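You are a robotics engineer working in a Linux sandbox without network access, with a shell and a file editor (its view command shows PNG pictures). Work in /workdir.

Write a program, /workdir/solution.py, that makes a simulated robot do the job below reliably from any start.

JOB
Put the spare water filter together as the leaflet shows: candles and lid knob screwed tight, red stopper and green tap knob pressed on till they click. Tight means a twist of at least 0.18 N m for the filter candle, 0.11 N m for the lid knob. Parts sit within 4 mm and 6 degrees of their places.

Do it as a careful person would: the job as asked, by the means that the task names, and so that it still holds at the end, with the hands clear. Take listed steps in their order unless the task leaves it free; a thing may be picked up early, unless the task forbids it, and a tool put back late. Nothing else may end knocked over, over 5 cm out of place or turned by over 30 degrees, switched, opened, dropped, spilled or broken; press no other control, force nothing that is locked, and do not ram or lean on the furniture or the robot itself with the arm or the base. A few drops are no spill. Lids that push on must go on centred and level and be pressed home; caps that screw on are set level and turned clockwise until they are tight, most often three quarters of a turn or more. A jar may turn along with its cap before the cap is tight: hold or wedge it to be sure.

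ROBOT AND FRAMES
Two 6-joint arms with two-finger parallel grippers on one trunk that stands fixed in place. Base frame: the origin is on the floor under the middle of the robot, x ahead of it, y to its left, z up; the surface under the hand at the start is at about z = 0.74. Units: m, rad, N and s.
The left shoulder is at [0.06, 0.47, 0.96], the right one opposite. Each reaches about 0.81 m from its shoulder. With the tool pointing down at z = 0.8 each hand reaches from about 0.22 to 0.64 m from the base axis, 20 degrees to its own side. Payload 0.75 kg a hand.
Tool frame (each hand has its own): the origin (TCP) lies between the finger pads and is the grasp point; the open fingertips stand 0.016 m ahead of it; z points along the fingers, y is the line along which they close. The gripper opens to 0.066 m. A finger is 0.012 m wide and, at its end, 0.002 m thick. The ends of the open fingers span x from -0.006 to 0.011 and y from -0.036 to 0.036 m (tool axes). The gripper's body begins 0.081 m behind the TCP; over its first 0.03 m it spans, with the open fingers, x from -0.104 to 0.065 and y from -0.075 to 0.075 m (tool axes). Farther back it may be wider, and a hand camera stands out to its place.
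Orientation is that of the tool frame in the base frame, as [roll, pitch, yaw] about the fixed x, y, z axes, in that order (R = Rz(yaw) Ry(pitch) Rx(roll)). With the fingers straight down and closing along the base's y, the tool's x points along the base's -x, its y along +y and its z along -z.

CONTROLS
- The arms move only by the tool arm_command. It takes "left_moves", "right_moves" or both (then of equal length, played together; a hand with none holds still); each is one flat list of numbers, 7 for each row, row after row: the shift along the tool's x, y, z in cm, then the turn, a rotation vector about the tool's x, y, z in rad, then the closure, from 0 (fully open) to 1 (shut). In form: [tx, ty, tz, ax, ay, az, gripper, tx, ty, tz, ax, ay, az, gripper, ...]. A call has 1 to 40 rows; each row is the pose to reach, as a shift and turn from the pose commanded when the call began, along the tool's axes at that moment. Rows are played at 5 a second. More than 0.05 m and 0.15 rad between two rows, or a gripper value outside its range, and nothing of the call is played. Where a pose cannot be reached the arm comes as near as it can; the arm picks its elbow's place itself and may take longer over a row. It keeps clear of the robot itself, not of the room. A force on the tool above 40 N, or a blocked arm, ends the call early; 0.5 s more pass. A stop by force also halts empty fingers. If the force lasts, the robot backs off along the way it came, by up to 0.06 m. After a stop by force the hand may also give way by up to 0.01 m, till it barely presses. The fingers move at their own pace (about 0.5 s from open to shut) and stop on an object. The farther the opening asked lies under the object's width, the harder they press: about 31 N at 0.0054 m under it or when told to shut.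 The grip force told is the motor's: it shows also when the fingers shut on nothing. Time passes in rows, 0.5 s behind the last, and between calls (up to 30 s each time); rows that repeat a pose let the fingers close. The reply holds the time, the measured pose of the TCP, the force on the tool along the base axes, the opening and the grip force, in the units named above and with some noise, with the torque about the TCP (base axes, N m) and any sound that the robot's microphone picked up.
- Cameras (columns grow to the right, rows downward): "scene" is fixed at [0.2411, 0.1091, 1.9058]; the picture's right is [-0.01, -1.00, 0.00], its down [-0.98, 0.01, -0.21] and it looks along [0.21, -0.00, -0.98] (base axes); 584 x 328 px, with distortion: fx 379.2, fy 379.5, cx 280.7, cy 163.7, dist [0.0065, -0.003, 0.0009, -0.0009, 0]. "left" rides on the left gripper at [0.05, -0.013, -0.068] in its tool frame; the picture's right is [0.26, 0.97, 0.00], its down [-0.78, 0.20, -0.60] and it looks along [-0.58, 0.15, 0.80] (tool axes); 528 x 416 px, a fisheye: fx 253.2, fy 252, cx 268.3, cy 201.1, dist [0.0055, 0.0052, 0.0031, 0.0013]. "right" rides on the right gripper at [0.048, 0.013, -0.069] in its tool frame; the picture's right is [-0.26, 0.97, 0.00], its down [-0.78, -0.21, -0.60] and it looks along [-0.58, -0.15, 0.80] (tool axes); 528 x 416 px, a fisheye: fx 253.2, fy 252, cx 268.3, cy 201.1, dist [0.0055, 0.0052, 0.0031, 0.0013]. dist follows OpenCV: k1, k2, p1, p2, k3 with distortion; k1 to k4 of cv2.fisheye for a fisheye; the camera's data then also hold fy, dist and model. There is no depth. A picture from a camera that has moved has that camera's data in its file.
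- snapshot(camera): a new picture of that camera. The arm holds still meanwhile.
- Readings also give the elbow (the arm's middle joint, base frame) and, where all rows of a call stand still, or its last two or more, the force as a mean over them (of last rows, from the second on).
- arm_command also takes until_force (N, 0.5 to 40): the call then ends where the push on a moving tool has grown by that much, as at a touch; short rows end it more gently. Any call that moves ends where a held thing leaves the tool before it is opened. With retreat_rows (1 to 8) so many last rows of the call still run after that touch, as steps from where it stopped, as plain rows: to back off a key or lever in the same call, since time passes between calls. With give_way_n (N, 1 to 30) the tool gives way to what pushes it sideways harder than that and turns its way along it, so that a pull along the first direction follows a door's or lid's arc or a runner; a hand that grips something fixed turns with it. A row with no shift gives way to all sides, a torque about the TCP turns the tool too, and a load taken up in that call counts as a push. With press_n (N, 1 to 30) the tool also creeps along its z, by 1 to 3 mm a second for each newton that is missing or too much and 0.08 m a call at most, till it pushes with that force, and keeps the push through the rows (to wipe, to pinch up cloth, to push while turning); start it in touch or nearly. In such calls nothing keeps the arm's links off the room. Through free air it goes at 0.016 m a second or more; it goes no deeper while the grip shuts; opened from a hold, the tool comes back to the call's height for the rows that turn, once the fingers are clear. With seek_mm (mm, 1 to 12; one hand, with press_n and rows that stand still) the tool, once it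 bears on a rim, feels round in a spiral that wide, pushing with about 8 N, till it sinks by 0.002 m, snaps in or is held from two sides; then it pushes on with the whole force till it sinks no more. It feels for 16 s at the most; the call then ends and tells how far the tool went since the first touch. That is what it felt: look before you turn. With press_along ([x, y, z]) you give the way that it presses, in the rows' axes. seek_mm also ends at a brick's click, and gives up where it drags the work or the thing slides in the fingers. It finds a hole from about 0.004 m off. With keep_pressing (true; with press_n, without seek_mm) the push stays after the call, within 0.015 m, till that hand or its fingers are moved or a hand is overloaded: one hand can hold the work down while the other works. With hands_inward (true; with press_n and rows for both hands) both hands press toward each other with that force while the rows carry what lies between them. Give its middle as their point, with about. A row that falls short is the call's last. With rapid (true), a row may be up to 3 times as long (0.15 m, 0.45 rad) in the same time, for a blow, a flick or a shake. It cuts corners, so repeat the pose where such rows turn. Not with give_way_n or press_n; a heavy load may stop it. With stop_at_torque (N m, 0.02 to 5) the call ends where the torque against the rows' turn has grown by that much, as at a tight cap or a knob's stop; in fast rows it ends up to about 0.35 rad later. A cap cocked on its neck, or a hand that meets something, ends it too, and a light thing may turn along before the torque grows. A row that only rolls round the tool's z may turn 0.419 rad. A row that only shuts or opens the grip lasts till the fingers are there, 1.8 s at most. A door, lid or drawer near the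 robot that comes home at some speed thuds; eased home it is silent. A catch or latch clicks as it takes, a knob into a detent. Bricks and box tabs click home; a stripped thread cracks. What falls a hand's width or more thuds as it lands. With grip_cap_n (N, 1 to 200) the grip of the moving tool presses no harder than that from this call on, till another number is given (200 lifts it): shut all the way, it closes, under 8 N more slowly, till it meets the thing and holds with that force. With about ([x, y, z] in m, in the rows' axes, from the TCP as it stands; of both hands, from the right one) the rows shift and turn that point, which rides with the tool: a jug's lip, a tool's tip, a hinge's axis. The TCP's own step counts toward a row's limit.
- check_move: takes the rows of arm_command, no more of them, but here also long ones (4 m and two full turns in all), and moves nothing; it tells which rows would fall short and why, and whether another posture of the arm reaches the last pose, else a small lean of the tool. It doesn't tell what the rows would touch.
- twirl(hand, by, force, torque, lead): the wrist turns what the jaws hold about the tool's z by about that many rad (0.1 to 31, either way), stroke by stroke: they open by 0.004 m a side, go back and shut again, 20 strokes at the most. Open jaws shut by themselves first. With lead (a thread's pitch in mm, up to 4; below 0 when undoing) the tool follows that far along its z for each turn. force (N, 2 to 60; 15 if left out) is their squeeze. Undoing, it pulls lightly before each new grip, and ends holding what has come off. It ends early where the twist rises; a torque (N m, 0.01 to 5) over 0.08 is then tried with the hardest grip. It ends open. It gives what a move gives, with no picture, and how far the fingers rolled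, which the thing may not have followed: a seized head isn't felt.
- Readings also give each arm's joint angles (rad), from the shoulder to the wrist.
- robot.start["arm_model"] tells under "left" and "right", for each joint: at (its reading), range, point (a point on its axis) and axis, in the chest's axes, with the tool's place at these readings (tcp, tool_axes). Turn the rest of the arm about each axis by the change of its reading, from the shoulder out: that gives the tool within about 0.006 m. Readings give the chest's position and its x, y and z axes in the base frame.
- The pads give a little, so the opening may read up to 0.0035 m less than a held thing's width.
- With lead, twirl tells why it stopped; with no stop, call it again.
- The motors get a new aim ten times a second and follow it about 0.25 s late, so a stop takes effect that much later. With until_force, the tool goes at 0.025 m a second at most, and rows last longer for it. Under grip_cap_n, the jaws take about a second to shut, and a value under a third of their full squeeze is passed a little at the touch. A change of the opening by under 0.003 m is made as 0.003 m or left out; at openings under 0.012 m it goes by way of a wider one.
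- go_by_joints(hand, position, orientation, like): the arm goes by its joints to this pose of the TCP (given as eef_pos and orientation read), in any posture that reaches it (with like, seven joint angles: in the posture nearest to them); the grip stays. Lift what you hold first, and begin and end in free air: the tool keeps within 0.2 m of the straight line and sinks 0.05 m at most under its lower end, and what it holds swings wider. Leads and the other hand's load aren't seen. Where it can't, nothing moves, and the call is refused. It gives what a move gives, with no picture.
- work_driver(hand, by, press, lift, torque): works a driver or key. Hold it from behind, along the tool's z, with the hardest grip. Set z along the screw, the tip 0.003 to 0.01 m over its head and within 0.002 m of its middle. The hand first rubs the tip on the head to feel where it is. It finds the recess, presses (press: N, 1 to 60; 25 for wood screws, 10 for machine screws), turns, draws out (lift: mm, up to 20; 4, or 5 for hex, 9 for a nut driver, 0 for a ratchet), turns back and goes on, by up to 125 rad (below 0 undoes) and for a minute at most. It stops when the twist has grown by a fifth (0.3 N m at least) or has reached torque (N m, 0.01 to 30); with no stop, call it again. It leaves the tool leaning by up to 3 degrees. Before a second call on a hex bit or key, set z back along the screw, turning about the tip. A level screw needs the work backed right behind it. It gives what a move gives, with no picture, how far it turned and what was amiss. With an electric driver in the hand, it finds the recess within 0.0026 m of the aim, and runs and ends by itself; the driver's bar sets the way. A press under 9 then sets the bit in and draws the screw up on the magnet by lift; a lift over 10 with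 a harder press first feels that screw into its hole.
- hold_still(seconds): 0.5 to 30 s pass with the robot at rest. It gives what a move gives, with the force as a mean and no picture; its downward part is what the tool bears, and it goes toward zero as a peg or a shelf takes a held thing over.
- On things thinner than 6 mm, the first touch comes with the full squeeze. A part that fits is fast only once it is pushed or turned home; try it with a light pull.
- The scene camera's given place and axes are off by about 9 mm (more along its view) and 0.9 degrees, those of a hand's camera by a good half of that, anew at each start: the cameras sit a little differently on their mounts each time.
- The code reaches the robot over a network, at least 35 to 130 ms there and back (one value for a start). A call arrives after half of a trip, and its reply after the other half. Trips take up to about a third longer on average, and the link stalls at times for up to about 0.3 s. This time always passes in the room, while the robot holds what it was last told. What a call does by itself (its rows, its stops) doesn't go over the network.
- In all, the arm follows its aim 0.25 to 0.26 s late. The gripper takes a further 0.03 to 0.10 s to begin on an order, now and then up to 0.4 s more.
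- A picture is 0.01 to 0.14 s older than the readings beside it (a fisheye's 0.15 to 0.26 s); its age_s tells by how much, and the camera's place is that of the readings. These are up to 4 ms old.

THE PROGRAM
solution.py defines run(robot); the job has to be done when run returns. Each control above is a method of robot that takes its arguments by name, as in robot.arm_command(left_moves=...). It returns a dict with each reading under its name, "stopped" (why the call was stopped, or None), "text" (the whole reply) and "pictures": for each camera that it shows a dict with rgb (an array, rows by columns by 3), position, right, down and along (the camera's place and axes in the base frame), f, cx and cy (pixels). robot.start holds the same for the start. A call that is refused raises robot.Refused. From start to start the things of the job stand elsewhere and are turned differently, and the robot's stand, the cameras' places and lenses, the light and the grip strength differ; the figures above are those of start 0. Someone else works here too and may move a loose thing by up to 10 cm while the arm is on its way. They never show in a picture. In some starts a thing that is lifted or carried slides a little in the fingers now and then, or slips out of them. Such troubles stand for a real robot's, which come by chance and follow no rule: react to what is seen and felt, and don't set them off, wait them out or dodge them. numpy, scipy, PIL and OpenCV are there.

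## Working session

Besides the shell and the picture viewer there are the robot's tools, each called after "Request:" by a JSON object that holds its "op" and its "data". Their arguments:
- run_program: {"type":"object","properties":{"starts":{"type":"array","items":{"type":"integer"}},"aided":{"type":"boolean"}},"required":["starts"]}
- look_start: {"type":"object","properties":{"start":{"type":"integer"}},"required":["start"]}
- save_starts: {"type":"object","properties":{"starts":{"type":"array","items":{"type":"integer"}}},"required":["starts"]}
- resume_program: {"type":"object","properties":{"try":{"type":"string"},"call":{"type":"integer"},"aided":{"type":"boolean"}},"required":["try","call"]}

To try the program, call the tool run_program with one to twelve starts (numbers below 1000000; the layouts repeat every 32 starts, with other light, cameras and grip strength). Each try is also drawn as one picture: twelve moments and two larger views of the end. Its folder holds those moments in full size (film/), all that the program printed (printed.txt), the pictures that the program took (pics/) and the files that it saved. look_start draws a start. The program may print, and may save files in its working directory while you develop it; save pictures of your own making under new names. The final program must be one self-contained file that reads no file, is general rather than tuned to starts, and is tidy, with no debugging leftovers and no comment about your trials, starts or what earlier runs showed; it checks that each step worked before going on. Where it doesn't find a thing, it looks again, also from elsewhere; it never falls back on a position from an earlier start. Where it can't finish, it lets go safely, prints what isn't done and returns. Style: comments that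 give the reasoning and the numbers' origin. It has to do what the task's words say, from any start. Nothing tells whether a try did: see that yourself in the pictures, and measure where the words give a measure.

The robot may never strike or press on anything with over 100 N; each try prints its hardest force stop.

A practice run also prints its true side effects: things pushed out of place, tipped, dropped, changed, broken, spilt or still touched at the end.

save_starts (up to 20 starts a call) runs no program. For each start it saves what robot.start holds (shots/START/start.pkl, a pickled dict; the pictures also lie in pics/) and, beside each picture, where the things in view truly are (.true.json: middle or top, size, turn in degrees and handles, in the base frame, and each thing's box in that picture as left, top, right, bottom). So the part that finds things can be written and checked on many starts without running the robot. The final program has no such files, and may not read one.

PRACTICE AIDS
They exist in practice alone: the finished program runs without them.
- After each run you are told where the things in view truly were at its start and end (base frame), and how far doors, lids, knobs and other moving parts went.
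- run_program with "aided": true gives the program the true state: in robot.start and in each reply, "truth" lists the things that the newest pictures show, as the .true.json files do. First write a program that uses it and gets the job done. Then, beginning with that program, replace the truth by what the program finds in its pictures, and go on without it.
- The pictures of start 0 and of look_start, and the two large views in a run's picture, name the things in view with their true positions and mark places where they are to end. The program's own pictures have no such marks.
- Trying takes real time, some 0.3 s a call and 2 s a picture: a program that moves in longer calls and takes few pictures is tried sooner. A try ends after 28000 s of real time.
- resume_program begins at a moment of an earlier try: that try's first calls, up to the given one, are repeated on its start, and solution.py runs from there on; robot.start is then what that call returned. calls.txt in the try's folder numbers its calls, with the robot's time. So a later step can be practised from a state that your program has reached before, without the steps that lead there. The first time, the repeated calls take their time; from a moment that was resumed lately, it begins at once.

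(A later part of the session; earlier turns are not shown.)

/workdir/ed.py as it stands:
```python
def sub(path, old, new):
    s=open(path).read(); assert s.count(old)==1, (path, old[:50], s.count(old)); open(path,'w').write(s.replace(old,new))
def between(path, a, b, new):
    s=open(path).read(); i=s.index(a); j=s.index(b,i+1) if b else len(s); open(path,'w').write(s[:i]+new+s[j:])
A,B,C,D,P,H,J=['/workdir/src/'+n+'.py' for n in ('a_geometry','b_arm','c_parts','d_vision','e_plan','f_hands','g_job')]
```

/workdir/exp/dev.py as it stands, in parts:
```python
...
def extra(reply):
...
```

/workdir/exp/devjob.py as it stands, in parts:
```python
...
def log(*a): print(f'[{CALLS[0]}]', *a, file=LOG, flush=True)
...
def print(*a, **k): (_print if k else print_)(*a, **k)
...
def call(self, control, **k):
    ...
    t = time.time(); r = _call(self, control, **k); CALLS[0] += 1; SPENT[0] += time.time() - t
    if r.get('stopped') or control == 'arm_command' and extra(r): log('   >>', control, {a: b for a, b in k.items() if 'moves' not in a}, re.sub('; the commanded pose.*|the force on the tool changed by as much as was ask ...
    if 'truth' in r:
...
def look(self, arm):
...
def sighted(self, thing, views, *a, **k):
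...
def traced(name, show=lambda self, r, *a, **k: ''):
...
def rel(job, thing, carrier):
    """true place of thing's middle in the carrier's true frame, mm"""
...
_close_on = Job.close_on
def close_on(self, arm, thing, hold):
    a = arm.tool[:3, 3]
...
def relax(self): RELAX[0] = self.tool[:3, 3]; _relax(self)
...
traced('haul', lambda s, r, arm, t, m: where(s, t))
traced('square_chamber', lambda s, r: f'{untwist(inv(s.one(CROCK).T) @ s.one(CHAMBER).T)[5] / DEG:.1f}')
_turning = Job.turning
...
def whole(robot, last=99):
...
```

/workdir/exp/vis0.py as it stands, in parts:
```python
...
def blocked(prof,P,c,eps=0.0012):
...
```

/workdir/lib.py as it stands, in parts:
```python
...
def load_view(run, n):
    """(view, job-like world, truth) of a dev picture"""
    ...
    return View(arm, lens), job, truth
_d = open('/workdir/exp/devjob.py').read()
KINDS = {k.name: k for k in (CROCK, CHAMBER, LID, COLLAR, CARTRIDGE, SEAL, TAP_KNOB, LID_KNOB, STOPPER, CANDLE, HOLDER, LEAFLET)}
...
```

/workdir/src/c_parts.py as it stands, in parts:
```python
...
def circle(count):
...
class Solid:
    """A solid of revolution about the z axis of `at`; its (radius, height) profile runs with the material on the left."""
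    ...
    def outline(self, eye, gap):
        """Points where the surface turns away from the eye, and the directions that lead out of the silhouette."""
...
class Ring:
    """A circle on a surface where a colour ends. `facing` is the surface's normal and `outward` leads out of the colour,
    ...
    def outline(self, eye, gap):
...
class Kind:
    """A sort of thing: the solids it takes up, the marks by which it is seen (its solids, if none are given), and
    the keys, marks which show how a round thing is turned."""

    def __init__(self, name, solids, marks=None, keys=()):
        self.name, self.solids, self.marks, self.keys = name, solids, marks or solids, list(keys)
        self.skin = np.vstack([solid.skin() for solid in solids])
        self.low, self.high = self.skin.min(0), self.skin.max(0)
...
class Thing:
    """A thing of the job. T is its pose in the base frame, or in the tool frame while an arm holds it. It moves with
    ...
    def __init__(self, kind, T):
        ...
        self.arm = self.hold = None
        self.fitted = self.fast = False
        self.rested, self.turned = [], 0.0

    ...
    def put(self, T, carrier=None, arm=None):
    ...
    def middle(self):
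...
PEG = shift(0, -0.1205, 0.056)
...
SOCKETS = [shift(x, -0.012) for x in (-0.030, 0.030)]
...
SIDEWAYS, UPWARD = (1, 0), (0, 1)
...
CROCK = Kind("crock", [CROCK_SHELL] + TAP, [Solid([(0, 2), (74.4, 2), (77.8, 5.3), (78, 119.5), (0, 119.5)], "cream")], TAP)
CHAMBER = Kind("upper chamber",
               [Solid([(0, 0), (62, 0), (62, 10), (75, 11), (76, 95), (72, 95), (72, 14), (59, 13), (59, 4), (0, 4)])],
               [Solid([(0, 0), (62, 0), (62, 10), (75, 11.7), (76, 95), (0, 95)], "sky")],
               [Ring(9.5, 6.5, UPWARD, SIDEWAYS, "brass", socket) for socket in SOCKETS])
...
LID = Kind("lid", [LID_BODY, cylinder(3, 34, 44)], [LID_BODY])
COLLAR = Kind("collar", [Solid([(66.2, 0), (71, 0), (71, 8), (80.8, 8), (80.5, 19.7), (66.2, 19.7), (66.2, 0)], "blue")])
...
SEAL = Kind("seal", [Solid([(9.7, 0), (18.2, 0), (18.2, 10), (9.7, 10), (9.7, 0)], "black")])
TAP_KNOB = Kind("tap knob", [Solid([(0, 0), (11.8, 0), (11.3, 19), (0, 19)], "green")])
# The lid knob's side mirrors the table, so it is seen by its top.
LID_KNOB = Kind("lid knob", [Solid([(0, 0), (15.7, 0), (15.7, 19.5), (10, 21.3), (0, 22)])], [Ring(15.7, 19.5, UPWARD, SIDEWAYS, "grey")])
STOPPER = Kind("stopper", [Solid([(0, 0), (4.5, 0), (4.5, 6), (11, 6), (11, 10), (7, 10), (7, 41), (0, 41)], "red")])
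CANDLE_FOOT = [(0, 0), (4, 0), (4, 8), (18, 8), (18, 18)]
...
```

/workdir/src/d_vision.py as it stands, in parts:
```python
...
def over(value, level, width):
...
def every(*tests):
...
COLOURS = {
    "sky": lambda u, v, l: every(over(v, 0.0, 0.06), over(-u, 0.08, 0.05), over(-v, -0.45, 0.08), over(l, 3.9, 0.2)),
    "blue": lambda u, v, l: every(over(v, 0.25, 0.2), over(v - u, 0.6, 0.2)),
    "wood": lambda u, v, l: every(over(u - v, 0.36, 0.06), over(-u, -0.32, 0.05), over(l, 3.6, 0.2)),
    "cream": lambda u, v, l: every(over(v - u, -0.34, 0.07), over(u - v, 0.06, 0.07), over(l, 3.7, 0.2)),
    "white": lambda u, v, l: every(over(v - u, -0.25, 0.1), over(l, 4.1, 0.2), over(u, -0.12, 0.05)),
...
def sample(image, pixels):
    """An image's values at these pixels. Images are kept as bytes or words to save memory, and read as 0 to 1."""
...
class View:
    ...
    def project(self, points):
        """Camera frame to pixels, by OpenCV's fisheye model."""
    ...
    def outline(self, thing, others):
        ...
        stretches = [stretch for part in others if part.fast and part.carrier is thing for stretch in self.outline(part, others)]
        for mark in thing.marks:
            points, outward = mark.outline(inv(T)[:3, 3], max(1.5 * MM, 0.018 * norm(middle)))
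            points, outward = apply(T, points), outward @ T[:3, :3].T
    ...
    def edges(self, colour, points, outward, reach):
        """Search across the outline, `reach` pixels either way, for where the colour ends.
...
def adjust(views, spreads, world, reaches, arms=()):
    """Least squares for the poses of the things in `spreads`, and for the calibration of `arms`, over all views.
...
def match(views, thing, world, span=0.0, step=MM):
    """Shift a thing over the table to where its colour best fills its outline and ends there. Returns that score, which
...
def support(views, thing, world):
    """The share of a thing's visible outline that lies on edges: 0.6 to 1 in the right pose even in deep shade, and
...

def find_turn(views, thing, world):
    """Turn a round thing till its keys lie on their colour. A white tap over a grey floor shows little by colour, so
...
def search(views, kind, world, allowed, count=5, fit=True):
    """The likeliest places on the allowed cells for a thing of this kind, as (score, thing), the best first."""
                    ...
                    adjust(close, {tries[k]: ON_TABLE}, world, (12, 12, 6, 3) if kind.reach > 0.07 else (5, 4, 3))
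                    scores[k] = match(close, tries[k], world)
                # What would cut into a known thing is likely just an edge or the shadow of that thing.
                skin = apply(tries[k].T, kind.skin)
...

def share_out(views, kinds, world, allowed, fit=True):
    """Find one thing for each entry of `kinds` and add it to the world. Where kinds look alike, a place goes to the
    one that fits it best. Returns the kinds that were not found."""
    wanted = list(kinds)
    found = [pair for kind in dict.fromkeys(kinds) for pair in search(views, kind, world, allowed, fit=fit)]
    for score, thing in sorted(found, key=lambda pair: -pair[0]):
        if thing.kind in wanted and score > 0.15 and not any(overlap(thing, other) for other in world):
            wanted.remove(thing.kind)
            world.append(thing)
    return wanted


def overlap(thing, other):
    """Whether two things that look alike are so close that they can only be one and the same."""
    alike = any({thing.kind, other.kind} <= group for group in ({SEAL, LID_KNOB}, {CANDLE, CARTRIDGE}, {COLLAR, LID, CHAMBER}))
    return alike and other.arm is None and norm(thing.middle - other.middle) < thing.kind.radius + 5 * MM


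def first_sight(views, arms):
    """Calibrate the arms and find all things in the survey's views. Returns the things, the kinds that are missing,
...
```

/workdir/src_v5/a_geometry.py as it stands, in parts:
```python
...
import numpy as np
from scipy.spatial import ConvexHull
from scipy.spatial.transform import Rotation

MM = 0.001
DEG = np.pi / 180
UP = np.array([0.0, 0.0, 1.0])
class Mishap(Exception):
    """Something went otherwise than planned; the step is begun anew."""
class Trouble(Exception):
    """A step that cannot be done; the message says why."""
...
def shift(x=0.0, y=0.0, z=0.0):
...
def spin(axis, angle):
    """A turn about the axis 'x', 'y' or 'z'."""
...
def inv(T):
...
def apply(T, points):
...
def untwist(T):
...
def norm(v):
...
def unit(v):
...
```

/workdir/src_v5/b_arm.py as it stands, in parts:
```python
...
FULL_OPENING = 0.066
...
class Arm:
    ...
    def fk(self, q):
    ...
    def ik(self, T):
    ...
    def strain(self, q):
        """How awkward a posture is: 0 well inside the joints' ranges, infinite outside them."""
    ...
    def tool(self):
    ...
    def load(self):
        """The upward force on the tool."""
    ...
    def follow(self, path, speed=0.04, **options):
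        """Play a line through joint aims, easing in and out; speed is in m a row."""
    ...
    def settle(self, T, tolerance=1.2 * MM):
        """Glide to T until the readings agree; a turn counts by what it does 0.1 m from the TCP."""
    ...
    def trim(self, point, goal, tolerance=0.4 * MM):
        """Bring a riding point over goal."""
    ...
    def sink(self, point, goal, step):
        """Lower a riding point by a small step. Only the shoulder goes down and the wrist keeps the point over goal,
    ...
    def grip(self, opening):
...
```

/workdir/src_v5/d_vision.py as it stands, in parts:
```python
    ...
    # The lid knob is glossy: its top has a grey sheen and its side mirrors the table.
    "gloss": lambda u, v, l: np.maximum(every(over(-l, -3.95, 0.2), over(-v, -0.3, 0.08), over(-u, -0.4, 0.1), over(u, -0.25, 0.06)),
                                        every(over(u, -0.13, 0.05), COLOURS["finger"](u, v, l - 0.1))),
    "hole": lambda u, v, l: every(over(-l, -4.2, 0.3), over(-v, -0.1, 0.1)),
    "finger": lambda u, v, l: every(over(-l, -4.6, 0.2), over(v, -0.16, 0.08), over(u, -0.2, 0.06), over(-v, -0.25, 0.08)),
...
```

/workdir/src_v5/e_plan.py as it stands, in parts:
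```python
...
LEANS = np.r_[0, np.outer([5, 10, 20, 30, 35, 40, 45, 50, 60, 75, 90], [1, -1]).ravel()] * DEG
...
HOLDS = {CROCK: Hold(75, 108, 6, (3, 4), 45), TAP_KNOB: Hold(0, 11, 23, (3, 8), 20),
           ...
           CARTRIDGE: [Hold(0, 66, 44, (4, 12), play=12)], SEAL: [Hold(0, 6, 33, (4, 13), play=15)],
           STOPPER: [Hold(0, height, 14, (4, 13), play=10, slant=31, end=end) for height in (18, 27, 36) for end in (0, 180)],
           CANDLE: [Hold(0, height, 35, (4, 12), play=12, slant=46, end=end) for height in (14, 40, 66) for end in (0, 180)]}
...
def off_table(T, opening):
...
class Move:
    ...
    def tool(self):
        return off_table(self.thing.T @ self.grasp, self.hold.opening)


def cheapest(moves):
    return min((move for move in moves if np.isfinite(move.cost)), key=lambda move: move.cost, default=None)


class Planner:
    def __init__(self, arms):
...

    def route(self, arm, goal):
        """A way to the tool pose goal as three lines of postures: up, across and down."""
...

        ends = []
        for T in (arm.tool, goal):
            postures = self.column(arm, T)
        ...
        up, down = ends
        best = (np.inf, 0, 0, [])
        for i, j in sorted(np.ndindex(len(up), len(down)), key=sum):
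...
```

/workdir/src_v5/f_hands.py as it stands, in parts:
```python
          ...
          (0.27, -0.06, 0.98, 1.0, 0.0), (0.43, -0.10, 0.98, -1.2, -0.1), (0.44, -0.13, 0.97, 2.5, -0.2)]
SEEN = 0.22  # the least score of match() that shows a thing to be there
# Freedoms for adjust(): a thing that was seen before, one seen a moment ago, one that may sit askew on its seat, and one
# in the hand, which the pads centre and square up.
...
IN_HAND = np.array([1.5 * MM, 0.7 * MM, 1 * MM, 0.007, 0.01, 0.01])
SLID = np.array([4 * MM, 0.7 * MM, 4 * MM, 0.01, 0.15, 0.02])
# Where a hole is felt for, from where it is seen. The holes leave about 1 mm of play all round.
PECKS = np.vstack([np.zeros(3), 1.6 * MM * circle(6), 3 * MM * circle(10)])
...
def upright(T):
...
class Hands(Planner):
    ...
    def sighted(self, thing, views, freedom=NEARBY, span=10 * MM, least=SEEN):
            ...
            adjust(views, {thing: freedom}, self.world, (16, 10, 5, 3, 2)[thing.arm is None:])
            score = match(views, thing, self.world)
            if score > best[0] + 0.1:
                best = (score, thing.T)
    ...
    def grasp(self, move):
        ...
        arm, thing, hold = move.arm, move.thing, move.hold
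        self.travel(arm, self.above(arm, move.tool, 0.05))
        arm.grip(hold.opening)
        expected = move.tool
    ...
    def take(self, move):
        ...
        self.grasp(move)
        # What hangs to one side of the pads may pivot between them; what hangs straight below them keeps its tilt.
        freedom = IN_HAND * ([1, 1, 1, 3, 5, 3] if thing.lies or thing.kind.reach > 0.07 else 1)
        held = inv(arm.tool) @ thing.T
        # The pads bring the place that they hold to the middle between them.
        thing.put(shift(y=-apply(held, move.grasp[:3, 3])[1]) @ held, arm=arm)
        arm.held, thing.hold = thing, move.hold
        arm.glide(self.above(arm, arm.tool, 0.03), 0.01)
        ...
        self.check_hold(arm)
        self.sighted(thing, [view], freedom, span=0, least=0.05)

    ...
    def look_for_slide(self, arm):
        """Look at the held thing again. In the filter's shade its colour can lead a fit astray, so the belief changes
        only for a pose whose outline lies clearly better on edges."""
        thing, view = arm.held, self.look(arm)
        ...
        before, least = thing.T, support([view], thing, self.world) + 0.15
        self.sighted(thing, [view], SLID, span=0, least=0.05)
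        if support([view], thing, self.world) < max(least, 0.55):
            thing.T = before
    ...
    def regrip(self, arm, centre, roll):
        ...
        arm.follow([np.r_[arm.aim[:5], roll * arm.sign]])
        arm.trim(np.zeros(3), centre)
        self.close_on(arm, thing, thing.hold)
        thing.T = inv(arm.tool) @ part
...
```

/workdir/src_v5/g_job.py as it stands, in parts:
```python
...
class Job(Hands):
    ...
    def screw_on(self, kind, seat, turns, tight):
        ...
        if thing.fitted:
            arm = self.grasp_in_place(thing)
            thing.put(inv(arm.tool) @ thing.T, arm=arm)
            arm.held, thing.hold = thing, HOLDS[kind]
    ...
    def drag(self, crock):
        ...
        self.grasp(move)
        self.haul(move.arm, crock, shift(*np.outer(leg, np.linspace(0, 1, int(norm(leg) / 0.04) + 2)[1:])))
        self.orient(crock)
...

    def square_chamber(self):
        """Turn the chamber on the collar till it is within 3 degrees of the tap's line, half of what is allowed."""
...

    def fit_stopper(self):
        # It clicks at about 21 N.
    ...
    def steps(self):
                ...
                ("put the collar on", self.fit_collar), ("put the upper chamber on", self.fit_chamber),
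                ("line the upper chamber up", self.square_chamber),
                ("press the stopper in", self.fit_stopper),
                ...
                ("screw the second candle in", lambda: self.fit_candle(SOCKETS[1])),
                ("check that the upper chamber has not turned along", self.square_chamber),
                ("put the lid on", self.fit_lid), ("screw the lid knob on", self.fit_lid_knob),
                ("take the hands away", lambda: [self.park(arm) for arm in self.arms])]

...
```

```bash
cd /workdir && cat > exp/h2.py <<'E'
# pairs (first in-hand view, later in-hand view): how far did the outline move in the picture
import sys
exec(open('/workdir/lib.py').read())
out=[]
for run in sys.argv[2:]:
    prev={}
    for f in sorted(glob.glob(f'/workdir/runs/{run}/view_*.pkl'))[18:]:
        n=int(f[-8:-4]); side,lens,width,s,tt=pickle.load(open(f,'rb'))
        held=[i for i,e in enumerate(s['things']) if e[2]==side]
        if not held: prev.pop(side,None); continue
        v,job,tt=load_view(run,n); t=v.arm.held; W=job.world; T0=t.T
        adjust([v],{t:SLID},W,(16,10,5,3,2)); T1=t.T; sup=support([v],t,W)
        if side in prev:
            n0,Ta,supa=prev[side]; t.T=Ta; st=v.outline(t,W); supb=support([v],t,W)
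            if st:
                Pc=np.vstack([p for c,p,o in st]); Oc=np.vstack([o for c,p,o in st]); M=inv(v.arm.mount)@T1@inv(Ta)@v.arm.mount
                nrm=unit(v.project(Pc+1e-4*Oc)-v.project(Pc)); ok=sample(v.usable,v.project(Pc))>.99
                d=abs(((v.project(apply(M,Pc))-v.project(Pc))*nrm).sum(1))[ok]
                g=inv(v.arm.fk(v.q))[:3,:3]@-UP
                dm=(apply(T1,t.kind.middle)-apply(Ta,t.kind.middle))/MM
                out.append((run,n0,n,t.name,float(np.sqrt((d**2).mean())) if len(d) else 0,supa,supb,sup,dm,untwist(T1@inv(Ta))[3:]/DEG,g))
        else: prev[side]=(n,T1,sup)
pickle.dump(out,open(sys.argv[1],'wb'))
E
(python3 exp/h2.py /tmp/h2a.pkl $(cd runs; ls -d 029_*)) 2>&1 | tail -4 & (python3 exp/h2.py /tmp/h2b.pkl $(cd runs; ls -d 028_*)) 2>&1 | tail -4; wait
cat > /tmp/a.py <<'E'
import pickle,numpy as np
D=pickle.load(open('/tmp/h2a.pkl','rb'))+pickle.load(open('/tmp/h2b.pkl','rb'))
print(len(D),np.percentile([e[4] for e in D],[50,75,90,95]))
for e in sorted(D,key=lambda e:-e[4])[:45]: print(e[0][1:],e[1],e[2],e[3],'px %.1f sup first %.2f old %.2f new %.2f'%e[4:8],e[8].round(1),e[9].round(0),e[10].round(1))
E
python3 /tmp/a.py
```

```text
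373 [0.5656776  1.49948586 3.28416705 5.1378575 ]
28_start99 1101 1434 candle px 16.7 sup first 0.92 old 0.18 new 0.73 [-9.1 -1.2 -1.7] [  1. -20.   1.] [-0.3  0.   0.9]
28_start118 1404 1419 candle px 15.5 sup first 0.32 old 0.21 new 0.85 [ 13.8   0.  -10.5] [-0.  7.  0.] [ 0. -0.  1.]
28_start99 1101 1405 candle px 15.5 sup first 0.92 old 0.51 new 0.96 [-8.9 -0.6  0.5] [  1. -19.   1.] [-0.1 -0.   1. ]
28_start99 1101 1439 candle px 14.6 sup first 0.92 old 0.07 new 0.82 [-7.1  0.3 -2.8] [  1. -19.   1.] [-0.4 -0.1  0.9]
28_start118 982 1273 candle px 10.3 sup first 0.94 old 0.41 new 0.79 [-4.8  0.5  0.1] [  0. -14.   0.] [-0.1 -0.   1. ]
28_start115 1225 1449 candle px 9.3 sup first 0.85 old 0.65 new 0.86 [-4.2  0.4 -3.1] [  0. -11.  -0.] [0.6 0.  0.8]
28_start115 1489 1670 candle px 9.3 sup first 0.79 old 0.52 new 0.80 [ 1.   0.2 -8.1] [ 1. -3.  2.] [ 0.7 -0.1  0.8]
28_start118 454 465 upper chamber px 7.5 sup first 0.99 old 0.12 new 0.64 [2.5 0.4 6.3] [-1.  7. -1.] [-0.5  0.   0.9]
29_start98 175 181 lid knob px 7.2 sup first 0.65 old 0.75 new 0.84 [-2.8 -0.8  2.2] [-0.  9.  0.] [-0.  0.  1.]
28_start122 1365 1375 lid knob px 7.0 sup first 0.69 old 0.69 new 0.97 [-4.  -0.8  3.1] [0. 8. 0.] [-0. -0.  1.]
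28_start115 1489 1665 candle px 6.1 sup first 0.79 old 0.52 new 0.71 [-1.9 -0.3 -2.2] [ 0. -5.  1.] [-0.7 -0.   0.7]
29_start102 1372 1378 lid knob px 6.1 sup first 0.73 old 0.67 new 0.97 [-3.5 -0.8  3. ] [0. 8. 0.] [-0. -0.  1.]
28_start96 227 234 lid knob px 5.9 sup first 0.72 old 0.69 new 0.92 [-2.5 -0.5  2.4] [-0. 10. -0.] [-0. -0.  1.]
28_start96 192 197 lid knob px 5.6 sup first 0.70 old 0.72 new 0.67 [-3.   0.6  2.3] [0. 5. 0.] [ 0. -0.  1.]
28_start115 989 1190 candle px 5.5 sup first 0.70 old 0.85 new 0.57 [-3.3 -0.6 -1.6] [ 0. -7.  0.] [0.7 0.  0.7]
28_start115 116 124 lid knob px 5.5 sup first 0.64 old 0.67 new 0.94 [-2.6  0.7  2.3] [0. 9. 0.] [-0.1  0.   1. ]
29_start102 1329 1334 lid knob px 5.5 sup first 0.64 old 0.67 new 0.92 [-2.4  0.7  2.2] [ 0.  7. -0.] [-0.  0.  1.]
29_start101 115 121 lid knob px 5.4 sup first 0.64 old 0.64 new 0.89 [-2.7  0.4  2.1] [ 0.  8. -0.] [-0.  0.  1.]
29_start100 151 159 lid knob px 5.2 sup first 0.71 old 0.69 new 0.97 [-2.1  0.9  2.3] [ 0.  9. -0.] [ 0. -0.  1.]
28_start115 1489 1682 candle px 5.1 sup first 0.79 old 0.59 new 0.83 [-1.4 -0.4 -2.1] [ 0. -4.  1.] [ 0.7 -0.1  0.7]
29_start99 1229 1236 lid knob px 5.1 sup first 0.72 old 0.64 new 0.97 [-1.4 -0.2  1.3] [-0.  9.  0.] [ 0. -0.  1.]
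28_start104 1310 1317 lid knob px 5.0 sup first 0.65 old 0.62 new 1.00 [-2.4 -0.4  1.8] [0. 5. 0.] [-0. -0.  1.]
28_start115 1489 1677 candle px 5.0 sup first 0.79 old 0.52 new 0.91 [-0.1 -0.1 -3.8] [ 1. -2.  2.] [ 0.7 -0.1  0.7]
29_start118 1677 1683 lid px 4.9 sup first 0.94 old 0.09 new 0.97 [1.1 0.1 2.8] [-0.  1.  0.] [ 0.3 -0.   0.9]
28_start115 989 1183 candle px 4.5 sup first 0.70 old 0.84 new 0.84 [ 1.6 -0.1  1.8] [0. 5. 0.] [-0.6 -0.   0.8]
29_start118 123 129 lid knob px 4.5 sup first 0.68 old 0.68 new 0.95 [-1.2  0.4  0.9] [ 0.  6. -0.] [0.1 0.  1. ]
28_start113 80 88 lid knob px 4.4 sup first 0.73 old 0.69 new 0.76 [-2.   0.5  1.2] [-0.  5. -0.] [ 0. -0.  1.]
29_start118 483 491 upper chamber px 4.3 sup first 0.76 old 0.31 new 0.95 [ 1.7 -2.4 -4.5] [2. 3. 2.] [0. 0. 1.]
28_start118 982 1265 candle px 4.3 sup first 0.94 old 0.45 new 0.88 [-1.8  0.1  1.1] [ 0. -6.  0.] [-0.1 -0.   1. ]
28_start104 121 129 lid knob px 4.0 sup first 0.93 old 0.85 new 0.71 [ 1.6 -0.4 -1.5] [-0. -5.  0.] [0.1 0.  1. ]
29_start100 377 383 cartridge px 4.0 sup first 1.00 old 0.95 new 0.82 [ 1.  -0.1 -5.7] [0. 0. 0.] [-0.2  0.   1. ]
28_start122 240 246 cartridge px 4.0 sup first 0.95 old 0.78 new 0.71 [-3.7  0.2 -4.2] [ 0. -8. -0.] [-0.3 -0.   0.9]
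28_start115 739 956 candle px 3.7 sup first 0.69 old 0.55 new 0.84 [-1.  -0.3 -1.5] [ 0. -4.  1.] [ 0.7 -0.1  0.8]
29_start103 1303 1310 lid knob px 3.5 sup first 0.69 old 0.71 new 1.00 [-1.7 -0.4  1.3] [0. 5. 0.] [-0. -0.  1.]
28_start118 1404 1409 candle px 3.5 sup first 0.32 old 0.29 new 0.32 [ 4.3  0.4 -3.8] [-1.  0. -0.] [-0.  0.  1.]
29_start118 153 159 lid knob px 3.4 sup first 0.79 old 0.79 new 0.72 [ 2.2  0.3 -1.8] [-0. -4.  0.] [ 0.1 -0.   1. ]
28_start111 187 193 lid knob px 3.4 sup first 0.67 old 0.67 new 0.62 [-2.   0.5  1.5] [ 0.  4. -0.] [-0.  0.  1.]
28_start113 843 850 candle px 3.3 sup first 0.90 old 0.65 new 0.78 [-2.9 -0.4  4.3] [-0. -4. -1.] [-0.7  0.   0.7]
28_start115 739 950 candle px 3.2 sup first 0.69 old 0.53 new 0.81 [-1.  -0.6 -1. ] [ 0. -3.  0.] [-0.7 -0.   0.7]
28_start125 856 861 candle px 3.1 sup first 0.74 old 0.74 new 1.00 [-0.4  0.1 -2.3] [ 0. -6.  0.] [-0. -0.  1.]
28_start118 500 507 upper chamber px 3.0 sup first 0.97 old 0.46 new 0.95 [-0.1 -0.7  2.4] [1. 2. 2.] [-0. -0.  1.]
29_start102 408 415 upper chamber px 3.0 sup first 1.00 old 0.49 new 0.94 [-2.4 -0.4  2.9] [0. 2. 3.] [-0. -0.  1.]
29_start99 1044 1049 candle px 2.9 sup first 0.76 old 0.70 new 0.95 [-0.   0.1 -3. ] [ 0. -6.  0.] [ 0. -0.  1.]
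28_start118 116 123 lid knob px 2.9 sup first 0.64 old 0.62 new 0.88 [-1.2  0.2  0.8] [ 0.  3. -0.] [ 0.1 -0.   1. ]
28_start113 897 902 candle px 2.9 sup first 0.76 old 0.41 new 0.97 [-0.9  0.2  1.5] [ 0. -4. -0.] [-0. -0.  1.]
```

```bash
cd /workdir && python3 exp/show.py c 029_start101:115 029_start101:121 029_start102:1372 029_start102:1378 029_start118:681 029_start118:688
```

```text
(no output)
```

View /workdir/v/a.png

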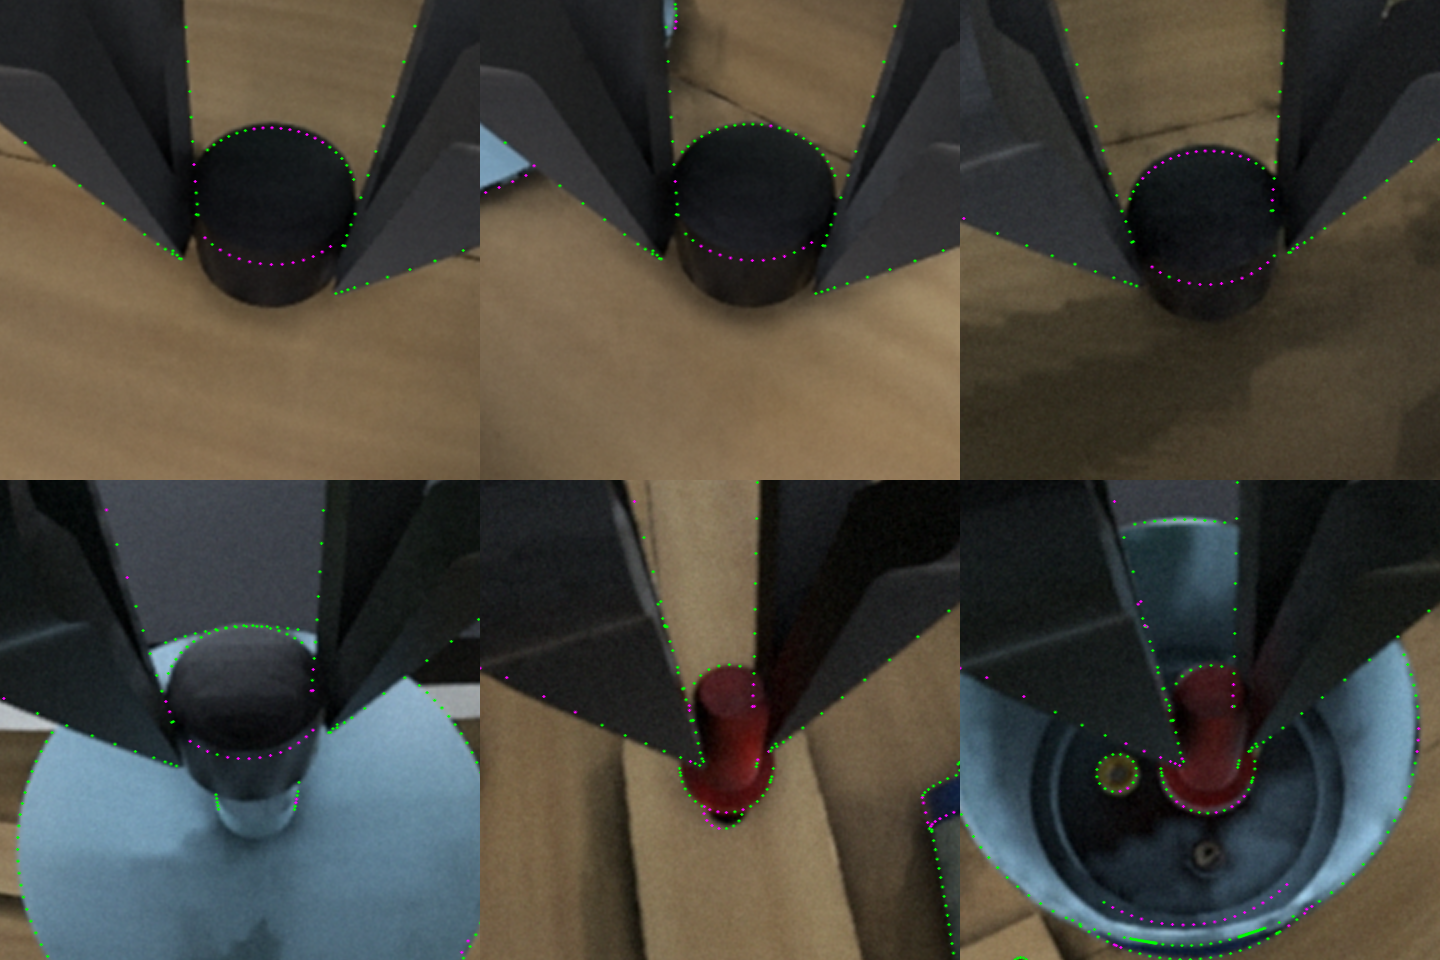

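```bash
cd /workdir && cat > /tmp/a.py <<'E'
import re,glob,numpy as np
R=[]
for f in sorted(glob.glob('/workdir/runs/029_*/log.txt')):
    L=open(f).read().split('\n')
    for i,l in enumerate(L):
        m=re.match(r'\[(\d+)\]  close (.*) w ([\d.]+) relax moved \[(.*)\] close moved \[(.*)\] F (.*)',l)
        if m:
            k=re.match(r'\[\d+\]  lower ([-\d.]+) F ([-\d]+)',L[i-1]); g=re.search(r'tool miss \[(.*)\]',L[i+1])
            R.append((f[-16:-8],m[1],m[2],np.array(m[4].split(),float),np.array(m[5].split(),float),k and (float(k[1]),int(k[2])),g and np.array(g[1].split(),float)))
G=[r for r in R if r[5]]; S=[r for r in R if not r[5]]
n=np.linalg.norm; P=[50,75,90,97,100]
print(len(G),'relax',np.percentile([n(r[3]) for r in G],P),'close',np.percentile([n(r[4]) for r in G],P),'miss z',np.percentile([r[6][2] for r in G if r[6] is not None],[0,3,50,90,97,100]))
print(len(S),'regrip relax+trim',np.percentile([n(r[3]) for r in S],P),'close',np.percentile([n(r[4]) for r in S],P))
for r in G:
    if n(r[3])>2 or n(r[4])>2.5 or (r[6] is not None and n(r[6])>3.5): print(*r)
print()
for r in S:
    if abs(r[3][2])>1.5 or n(r[4])>2.5: print(*r[:5])
E
python3 /tmp/a.py
```

```text
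175 relax [0.46904158 1.00732229 1.51255795 3.06427387 5.09313263] close [0.41231056 0.77775768 1.13817167 1.74843838 2.04450483] miss z [-6.1   -2.684 -0.2    0.7    1.584  5.5  ]
87 regrip relax+trim [1.33790882 1.97103666 2.65793626 3.09633692 3.96106046] close [0.36055513 0.76675705 1.32512092 1.73807077 2.95803989]
start100 729 seal [-0.2 -0.  -0.1] [-0.4 -0.1  0. ] (-2.0, 1) [-2.7 -0.9 -2.1]
start101 145 lid knob [ 0.1 -0.   0.1] [-0.2  0.3 -0.5] (-2.4, 0) [-2.6 -2.7 -2.8]
start101 463 upper chamber [0.2 0.2 2.4] [ 0.   0.3 -0. ] (-1.4, 0) [-0.5  0.6  1. ]
start101 761 seal [-1.4 -0.2  0.1] [ 0.4 -0.2 -0.1] (-2.1, 1) [-2.7 -1.5 -2.1]
start102 761 seal [-0.5  0.4 -0.5] [-1.3  1.4  0.4] (-2.0, 2) [-4.   1.9 -2.1]
start102 1369 lid knob [0.6 2.1 3.4] [0.8 0.7 1. ] (-1.6, 1) [2.  4.9 2.8]
start103 112 lid knob [-0.  -0.  -0.1] [-0.1  0.1  0. ] (-2.9, 1) [-3.   1.3 -3. ]
start103 273 cartridge [ 1.1 -0.6  2.1] [0.7 0.1 0.3] (-3.3, 0) [-0.2 -0.1 -0.9]
start103 405 upper chamber [-2.  -0.6 -3.9] [-0.5 -0.7  0.2] (-0.0, 2) [-3.7 -1.  -3.7]
start103 1300 lid knob [1.  0.8 3. ] [1.  0.7 1.6] (-3.0, 0) [0.7 0.9 1.6]
start115 651 seal [ 0.1 -0.  -0.1] [-1.4  0.1  0.2] (-1.6, 2) [-3.3 -0.8 -1.5]
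start118 429 upper chamber [1.3 0.6 4.8] [0.4 0.5 0.3] (0.4, 2) [0.6 1.4 5.5]
start118 480 upper chamber [-0.4  0.2 -0.1] [-0.1  0.7 -0.6] (-0.9, 0) [-3.1 -1.  -1.6]
start118 1737 lid knob [-0.   0.   0.1] [-0.3 -0.1  0.2] (-3.5, 6) [-2.1 -1.5 -3.2]
_start97 390 upper chamber [-1.7 -0.1 -4.8] [-0.2  0.3 -1.3] (0.0, 0) [-2.   0.4 -6.1]
_start97 521 stopper [-1.1 -0.4  0.5] [0.2 0.  0.3] (2.6, 8) [-1.9  1.1  3.4]
_start97 792 seal [2.2 0.9 2.2] [ 0.3 -0.1  0.5] (-0.1, 1) [2.5 0.9 2.6]
_start98 79 candle [ 0.2 -0.1 -0.1] [ 0.  -0.2 -0. ] (-0.6, 1) [-1.2 -3.5 -0.7]
_start99 712 seal [0.5 0.6 2.3] [0.5 0.3 0.5] (-3.3, 2) [-2.7  0.2 -0.5]

start100 1397 lid knob [-0.2 -0.7 -2. ] [-0.  -0.1 -0.1]
start100 1467 lid knob [ 1.3 -0.1  2.7] [ 0.   0.2 -0. ]
start102 1039 candle [ 1.1 -0.5 -1.1] [-2.9  0.3 -0.5]
start102 1184 candle [0.5 0.7 1.9] [-0.1  0.   0. ]
start103 899 candle [-0.2  0.3  3.5] [ 1.  -0.3 -0.1]
start103 914 candle [ 0.7 -0.9  2. ] [0.4 0.1 0.1]
start103 1081 candle [-0.3 -2.5  2. ] [-0.   0.5  0.2]
start103 1097 candle [0.7 0.9 2.5] [ 0.1 -0.  -0. ]
start115 1078 candle [ 1.2 -0.8  2.5] [-0.2 -0.1  0.1]
start115 1091 candle [-0.4 -0.3  1.7] [ 0.1 -0.1 -0.1]
start118 1318 candle [-0.1  0.3 -1.7] [ 0.  -0.2  0. ]
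_start98 897 candle [ 0.5 -0.7  1.7] [ 0.2 -0.3  0.1]
_start98 913 candle [ 0.1 -1.9  2.3] [0.5 1.5 0. ]
_start98 1068 candle [0.7 0.2 1.9] [ 0.1 -0.1 -0. ]
_start98 1084 candle [ 0.6 -0.2  1.7] [-0.1  0.1  0. ]
_start98 1100 candle [-1.3 -0.4  1.9] [ 0.4 -0.3  0.1]
_start99 888 candle [0.4 2.3 1.9] [ 0.6 -0.4 -0. ]
_start99 1264 lid knob [ 0.3 -0.1  2. ] [-1.3 -0.1  0.2]
```

```bash
cd /workdir && cat > /tmp/e.py <<'E'
from ed import *
# --- marks
sub(C,'''    """A sort of thing: the solids it takes up, the marks by which it is seen (its solids, if none are given), and
    the keys, marks which show how a round thing is turned."""

    def __init__(self, name, solids, marks=None, keys=()):
        self.name, self.solids, self.marks, self.keys = name, solids, marks or solids, list(keys)
''','''    """A sort of thing: the solids it takes up, the marks by which it is seen (its solids, if none are given), the keys,
    marks which show how a round thing is turned, and other marks for when it is in the hand."""

    def __init__(self, name, solids, marks=None, keys=(), lifted=None):
        self.name, self.solids, self.marks, self.keys, self.lifted = name, solids, marks or solids, list(keys), lifted
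''')
between(C,"# The lid knob's side mirrors","STOPPER = Kind",'''# The lid knob's side mirrors the table and merges with its own shadow there, so it is found by its top.
LID_KNOB_BODY = Solid([(0, 0), (15.7, 0), (15.7, 19.5), (10, 21.3), (0, 22)], "gloss")
LID_KNOB = Kind("lid knob", [LID_KNOB_BODY], [Ring(15.7, 19.5, UPWARD, SIDEWAYS, "grey")], lifted=[LID_KNOB_BODY])
''')
sub(D,'''    "hole":''','''    "gloss": lambda u, v, l: np.maximum(every(over(-l, -3.95, 0.2), over(-v, -0.3, 0.08), over(-u, -0.4, 0.1), over(u, -0.25, 0.06)),
                                        COLOURS["grey"](u, v, l)),
    "hole":''')
sub(D,"        for mark in thing.marks:\n","        for mark in thing.arm and thing.kind.lifted or thing.marks:\n")
sub(D,'''def find_turn(''','''SEEN = 0.18  # the least evidence that shows a thing to be there


def evidence(views, thing, world):
    """How surely the views show a thing where it is believed to be: mostly by colour, but in shade by its edges too."""
    return match(views, thing, world) + 0.3 * (support(views, thing, world) - 0.5)


def find_turn(''')
sub(D,"                    scores[k] = match(close, tries[k], world)\n","                    scores[k] = evidence(close, tries[k], world)\n")
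between(D,"def share_out(","def overlap(",'''def share_out(views, kinds, world, allowed, fit=True):
    """Find one thing for each entry of `kinds` and add it to the world. Where kinds look alike, the places are dealt
    out among them so that they fit best as a whole. Returns the kinds that were not found."""
    found = [pair for kind in dict.fromkeys(kinds) for pair in search(views, kind, world, allowed, fit=fit)]
    places = {}  # under a place's best candidate, the best of each kind there
    for score, thing in sorted(found, key=lambda pair: -pair[0]):
        if score > (SEEN if fit else 0.15) and not any(overlap(thing, other) for other in world):
            first = next((other for other in places if overlap(thing, other)), thing)
            places.setdefault(first, {}).setdefault(thing.kind, (score, thing))
    offers = [[place.get(kind, (0, None)) for place in places.values()] for kind in kinds]
    missing = list(kinds)
    for row, column in zip(*linear_sum_assignment([[score for score, _ in row] for row in offers], maximize=True)):
        if offers[row][column][1]:
            world.append(offers[row][column][1])
            missing.remove(kinds[row])
    return missing


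''')
sub(A,"from scipy.spatial import ConvexHull\n","from scipy.optimize import linear_sum_assignment\nfrom scipy.spatial import ConvexHull\n")
sub(H,"SEEN = 0.22  # the least score of match() that shows a thing to be there\n","")
sub(H,"            score = match(views, thing, self.world)\n","            score = evidence(views, thing, self.world)\n")
# --- slides
sub(H,"SLID = np.array([4 * MM, 0.7 * MM, 4 * MM, 0.01, 0.15, 0.02])\n","")
between(H,"        # What hangs to one side of the pads may pivot","        held = inv(arm.tool) @ thing.T",'''        # What hangs to one side of the pads may pivot between them; what hangs straight below them keeps its tilt.
        thing.pivots = thing.lies or thing.kind.reach > 0.07
''')
sub(H,"self.sighted(thing, [view], freedom, span=0, least=0.05)","self.sighted(thing, [view], IN_HAND * ([1, 1, 1, 3, 5, 3] if thing.pivots else 1), span=0, least=0.05)")
sub(H,'''        """Look at the held thing again. In the filter's shade its colour can lead a fit astray, so the belief changes
        only for a pose whose outline lies clearly better on edges."""''','''        """See whether the held thing has slid down between the pads, or pivoted. In the filter's shade its colour can
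        lead a fit astray, so the belief changes only for a pose whose outline lies clearly better on edges."""''')
sub(H,'''        self.sighted(thing, [view], SLID, span=0, least=0.05)
''','''        freedom = np.r_[0.7 * MM + 3.5 * MM * abs(arm.tool[2, :3]), 0.01, 0.15 if thing.pivots else 0.015, 0.02]
        self.sighted(thing, [view], freedom, span=0, least=0.05)
''')
sub(C,"        self.fitted = self.fast = False\n","        self.fitted = self.fast = self.pivots = False\n")
# --- grasp
between(H,"        self.travel(arm, self.above(arm, move.tool, 0.05))\n        arm.grip(hold.opening)","    def close_on(",'''        arm.grip(min(hold.opening, FULL_OPENING * (1 - arm.closure)))
        self.travel(arm, self.above(arm, move.tool, 0.05))
        arm.grip(hold.opening)
        expected = move.tool
        self.confirm(thing, [self.look(arm)])
        if norm(untwist(inv(expected) @ move.tool)[3:]) > 30 * DEG:
            raise Mishap(f"the {thing.name} lies the other way round")
        # The joints stick and slip, now and then by 5 mm at the tool; then the way down is made anew.
        for tolerance in (2.5 * MM, 3.5 * MM, np.inf):
            arm.settle(self.above(arm, move.tool, 0.02))
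            if self.lower(arm, move.tool) > 3 * MM:
                raise Mishap(f"the hand met something on its way to the {thing.name}")
            arm.relax()
            if norm((arm.tool - move.tool)[:3, 3] * [0.7, 0.7, 1]) < tolerance:
                break
        self.close_on(arm, thing, hold)

    def grasp_in_place(self, thing):
        """Grasp a thing that is not to be lifted, with the better arm. Returns the move."""
        hold = HOLDS[thing.kind]
        fit = abs(LEANS) <= hold.lean + 1e-6
        move = cheapest(Move(thing, arm, hold, self.costs_at(arm, thing, hold, thing.T, hold.opening)[fit], None, hold.grasps[fit])
                        for arm in self.arms)
        if move is None:
            raise Trouble(f"no hand can get at the {thing.name}")
        self.grasp(move)
        return move

    def haul(self, move, thing, motions):
        """Slide a thing that is grasped by these motions, each counted from where it stood, and let go of it. A drag of
        10 N makes the waist trail by 3 cm, so each stage is aimed ahead by what the last one trailed."""
        arm, before = move.arm, thing.T
        start = move.thing.T @ inv(move.pinched)
        for stage, motion in enumerate(list(motions) + [motions[-1]] * 5):
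            miss = untwist(inv(motion @ start) @ arm.tool)
            arrived = stage >= len(motions) and norm(miss[:2]) < 0.8 * MM and abs(miss[5]) < DEG
            if arrived or arm.follow([arm.ik(motion @ start) + arm.aim - arm.q], 0.01, free=False):
                break
        arm.relax()
        after = arm.tool @ inv(start) @ before
        thing.T = upright(shift(z=before[2, 3] - after[2, 3]) @ after)
        self.back_off(arm)

''')
between(H,"        held = inv(arm.tool) @ thing.T\n","        arm.held, thing.hold = thing, move.hold","        thing.put(move.pinched, arm=arm)\n")
sub(P,'''        return off_table(self.thing.T @ self.grasp, self.hold.opening)
''','''        return off_table(self.thing.T @ self.grasp, self.hold.opening)

    @property
    def pinched(self):
        """The thing's pose in the tool frame once the pads, closing now, have brought what they hold to their middle."""
        held = inv(self.arm.tool) @ self.thing.T
        return shift(y=-apply(held, self.grasp[:3, 3])[1]) @ held
''')
sub(P,"for height in (18, 27, 36)","for height in (21, 28, 36)")
sub(H,'''        arm.trim(np.zeros(3), centre)
''','''        # The hand tends to rise as it lets go, which would add up from stroke to stroke.
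        goal = (part @ thing.hold.grasps[0, 0])[:3, 3]
        for _ in range(3):
            if arm.tool[2, 3] > goal[2] + MM:
                arm.sink(np.zeros(3), goal, 1.3 * MM)
        arm.trim(np.zeros(3), goal)
''')
# --- route
between(P,'''        ends = []
        for T in (arm.tool, goal):''','''        best = (np.inf, 0, 0, [])''','''        up, down = (self.veering(arm, self.column(arm, T), riding) for T in (arm.tool, goal))
''')
sub(P,'''    def route(self, arm, goal):''','''    def veering(self, arm, column, riding):
        """A column that steps sideways, 6 mm a level, till it keeps 15 mm from things; it ends where it is blocked."""
        things, aside = self.standing(), np.zeros(3)
        postures, least = [column[0]], min(arm_gaps(arm, column[:1], riding, things)[0].min(), 2 * MM) - 1.5 * MM
        for level in column[1:]:
            options = aside + np.vstack([np.zeros(3), 6 * MM * circle(8)])
            q = arm.ik(shift(*options.T) @ arm.fk(level))
            reached = np.isfinite(arm.strain(q))
            if not reached.any():
                break
            options, q = options[reached], q[reached]
            gap = arm_gaps(arm, q, riding, things)[0].min(1)
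            k = np.argmax(np.minimum(gap, 0.015) - 0.2 * norm(options))
            if gap[k] < least:
                break
            aside = options[k]
            postures.append(q[k])
        return np.array(postures)

    def route(self, arm, goal):''')
# --- job
sub(J,"            arm = self.grasp_in_place(thing)\n","            arm = self.grasp_in_place(thing).arm\n")
sub(J,"self.haul(move.arm, crock, ","self.haul(move, crock, ")
between(J,"    def square_chamber(","    def fit_stopper(",'''    def off_centre(self, thing):
        """The chamber's or the lid's shift and turn in the crock's frame. All of the filter is fitted to the same
        pictures, so that the arm's errors cancel; those at the tap tell the crock's turn."""
        crock = self.one(CROCK)
        views = self.views_of(apply(crock.T, PEG[:3, 3]), 2)
        self.confirm(crock, views)
        views += self.views_of(apply(thing.T, 0.05 * UP), 2, 0.16)
        self.confirm(thing, views, NEARBY * [1, 1, 1, 1, 1, 3])
        stack = [part for kind in (CROCK, COLLAR, CHAMBER, LID) for part in self.things(kind) if part.fitted]
        adjust(views, dict.fromkeys(stack, NEARBY * [1, 1, 1, 0.1, 0.1, 1]), self.world, (3, 2, 2))
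        return untwist(inv(crock.T) @ thing.T) * [1, 1, 0, 0, 0, thing.kind is CHAMBER]

    def square_up(self, kind, handle, slack):
        """The chamber has 3 mm of play on the collar and turns freely, and screwing shifts it. Slide it, or the lid and
        it along with that, to within `slack` of the crock's axis and 3 degrees of the tap's line."""
        crock, thing = self.one(CROCK), self.one(kind)
        for attempt in range(5):
            error = self.off_centre(thing)
            # A haul is good to 1 mm only, so with each try a little more is put up with.
            if norm(error[:2]) < slack + 0.3 * MM * attempt and abs(error[5]) < (3 + 0.4 * attempt) * DEG:
                return
            move = self.grasp_in_place(self.one(handle))
            axis, back = shift(*thing.T[:3, 3]), -crock.T[:3, :3] @ error[:3]
            shares = np.linspace(0, 1, int(abs(error[5]) / 0.1) + 2)[1:]
            self.haul(move, thing, shift(*np.outer(back, shares)) @ axis @ spin("z", -error[5] * shares) @ inv(axis))
        raise Mishap(f"the {thing.name} does not come into line with the crock")

''')
sub(J,'''("line the upper chamber up", self.square_chamber),''','''("line the upper chamber up", lambda: self.square_up(CHAMBER, CHAMBER, 4 * MM)),''')
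sub(J,'''("check that the upper chamber has not turned along", self.square_chamber),''','''("line the upper chamber up again", lambda: self.square_up(CHAMBER, CHAMBER, 1.8 * MM)),''')
sub(J,'''                ("take the hands away",''','''                ("centre the lid", lambda: self.square_up(LID, LID_KNOB, 2.4 * MM)),
                ("take the hands away",''')
s=open('/workdir/exp/devjob.py').read()
s=s.replace("""traced('square_chamber', lambda s, r: f'{untwist(inv(s.one(CROCK).T) @ s.one(CHAMBER).T)[5] / DEG:.1f}')""","""traced('off_centre', lambda s, r, t: f'{t.name} {(r[:2] / MM).round(1)} {r[5] / DEG:.1f} | {rel(s, t, s.one(CROCK))}')""")
s=s.replace("if r.get('stopped') or control == 'arm_command' and extra(r):","if r.get('stopped') or control == 'arm_command' and re.sub('stops so far[^|]*', '', extra(r)):")
open('/workdir/exp/devjob.py','w').write(s)
E
PYTHONPATH=. python3 /tmp/e.py && cat > exp/q1.py <<'E'
# seal present / absent on the sockets
import sys
exec(open('/workdir/lib.py').read())
for run in sys.argv[1:]:
    L=open(f'/workdir/runs/{run}/log.txt').read().split('\n'); ck={m[2]:int(m[1]) for l in L for m in [re.match(r'\[(\d+)\] CHECKPOINT (\d+)',l)] if m}
    ns=[int(f[-8:-4]) for f in sorted(glob.glob(f'/workdir/runs/{run}/view_*.pkl'))]
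    o=[]
    for k in ('8','9'):
        if k not in ck: continue
        n2=[n for n in ns if n<=ck[k]][-2:]; vs=[load_view(run,n) for n in n2]; job=vs[1][1]; views=[v for v,j,t in vs]
        ch=job.one(CHAMBER); job.sighted(ch,views,JUST_SEEN,span=0)
        seal=[s for s in job.things(SEAL) if s.carrier is ch and not s.fitted][0]
        T=seal.T; job.sighted(seal,views,JUST_SEEN,span=0,least=-1); o.append(f'present {support(views,seal,job.world):.2f} n {seal.in_sight:.0f} d {norm((seal.T-T)[:3,3])/MM:.1f}'); seal.T=T
        if k=='8':
            e=Thing(SEAL,ch.T@SOCKETS[1]@shift(z=.003)); job.sighted(e,views,JUST_SEEN,span=0,least=-1); o.append(f'absent {support(views,e,job.world):.2f} n {e.in_sight:.0f}')
    print(run,o)
E
python3 exp/q1.py $(cd runs; ls -d 029_* 028_*)
```

```text
028_start104 ['present 0.84 n 106 d 0.6', 'absent 0.28 n 86', 'present 0.85 n 106 d 0.8']
028_start108 ['present 0.88 n 97 d 0.2', 'absent 0.37 n 61', 'present 0.80 n 96 d 0.4']
028_start111 ['present 0.90 n 100 d 0.6', 'absent 0.31 n 90', 'present 0.89 n 100 d 0.7']
028_start113 ['present 0.83 n 90 d 0.4', 'absent 0.28 n 80', 'present 0.73 n 101 d 0.6']
028_start115 ['present 0.77 n 95 d 0.4', 'absent 0.40 n 58', 'present 0.90 n 102 d 0.5']
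028_start118 ['present 0.92 n 90 d 0.2', 'absent 0.24 n 97', 'present 0.78 n 100 d 0.7']
028_start122 ['present 0.86 n 87 d 0.9', 'absent 0.22 n 96', 'present 0.84 n 102 d 0.5']
028_start125 ['present 0.75 n 88 d 0.4', 'absent 0.24 n 92', 'present 0.93 n 81 d 0.7']
028_start96 ['present 0.89 n 100 d 0.5', 'absent 0.41 n 96', 'present 0.83 n 100 d 0.6']
028_start99 ['present 0.76 n 100 d 0.6', 'absent 0.34 n 68', 'present 0.82 n 100 d 0.2']
029_start100 ['present 0.85 n 91 d 0.2', 'absent 0.28 n 97', 'present 0.90 n 104 d 0.5']
029_start101 ['present 0.89 n 90 d 0.5', 'absent 0.26 n 95', 'present 0.95 n 92 d 0.3']
029_start102 ['present 0.88 n 74 d 0.5', 'absent 0.28 n 95', 'present 0.94 n 100 d 0.7']
029_start103 ['present 0.89 n 81 d 0.4', 'absent 0.25 n 96', 'present 0.92 n 100 d 0.9']
029_start105 []
029_start115 ['present 0.80 n 97 d 0.8', 'absent 0.39 n 57', 'present 0.76 n 102 d 0.6']
029_start118 ['present 0.90 n 100 d 0.5', 'absent 0.29 n 99', 'present 0.89 n 100 d 1.1']
029_start97 ['present 0.86 n 92 d 0.3', 'absent 0.35 n 96']
029_start98 ['present 0.85 n 97 d 0.3', 'absent 0.29 n 99', 'present 0.92 n 93 d 0.4']
029_start99 ['present 0.77 n 100 d 0.4', 'absent 0.26 n 68', 'present 0.76 n 100 d 0.5']
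```

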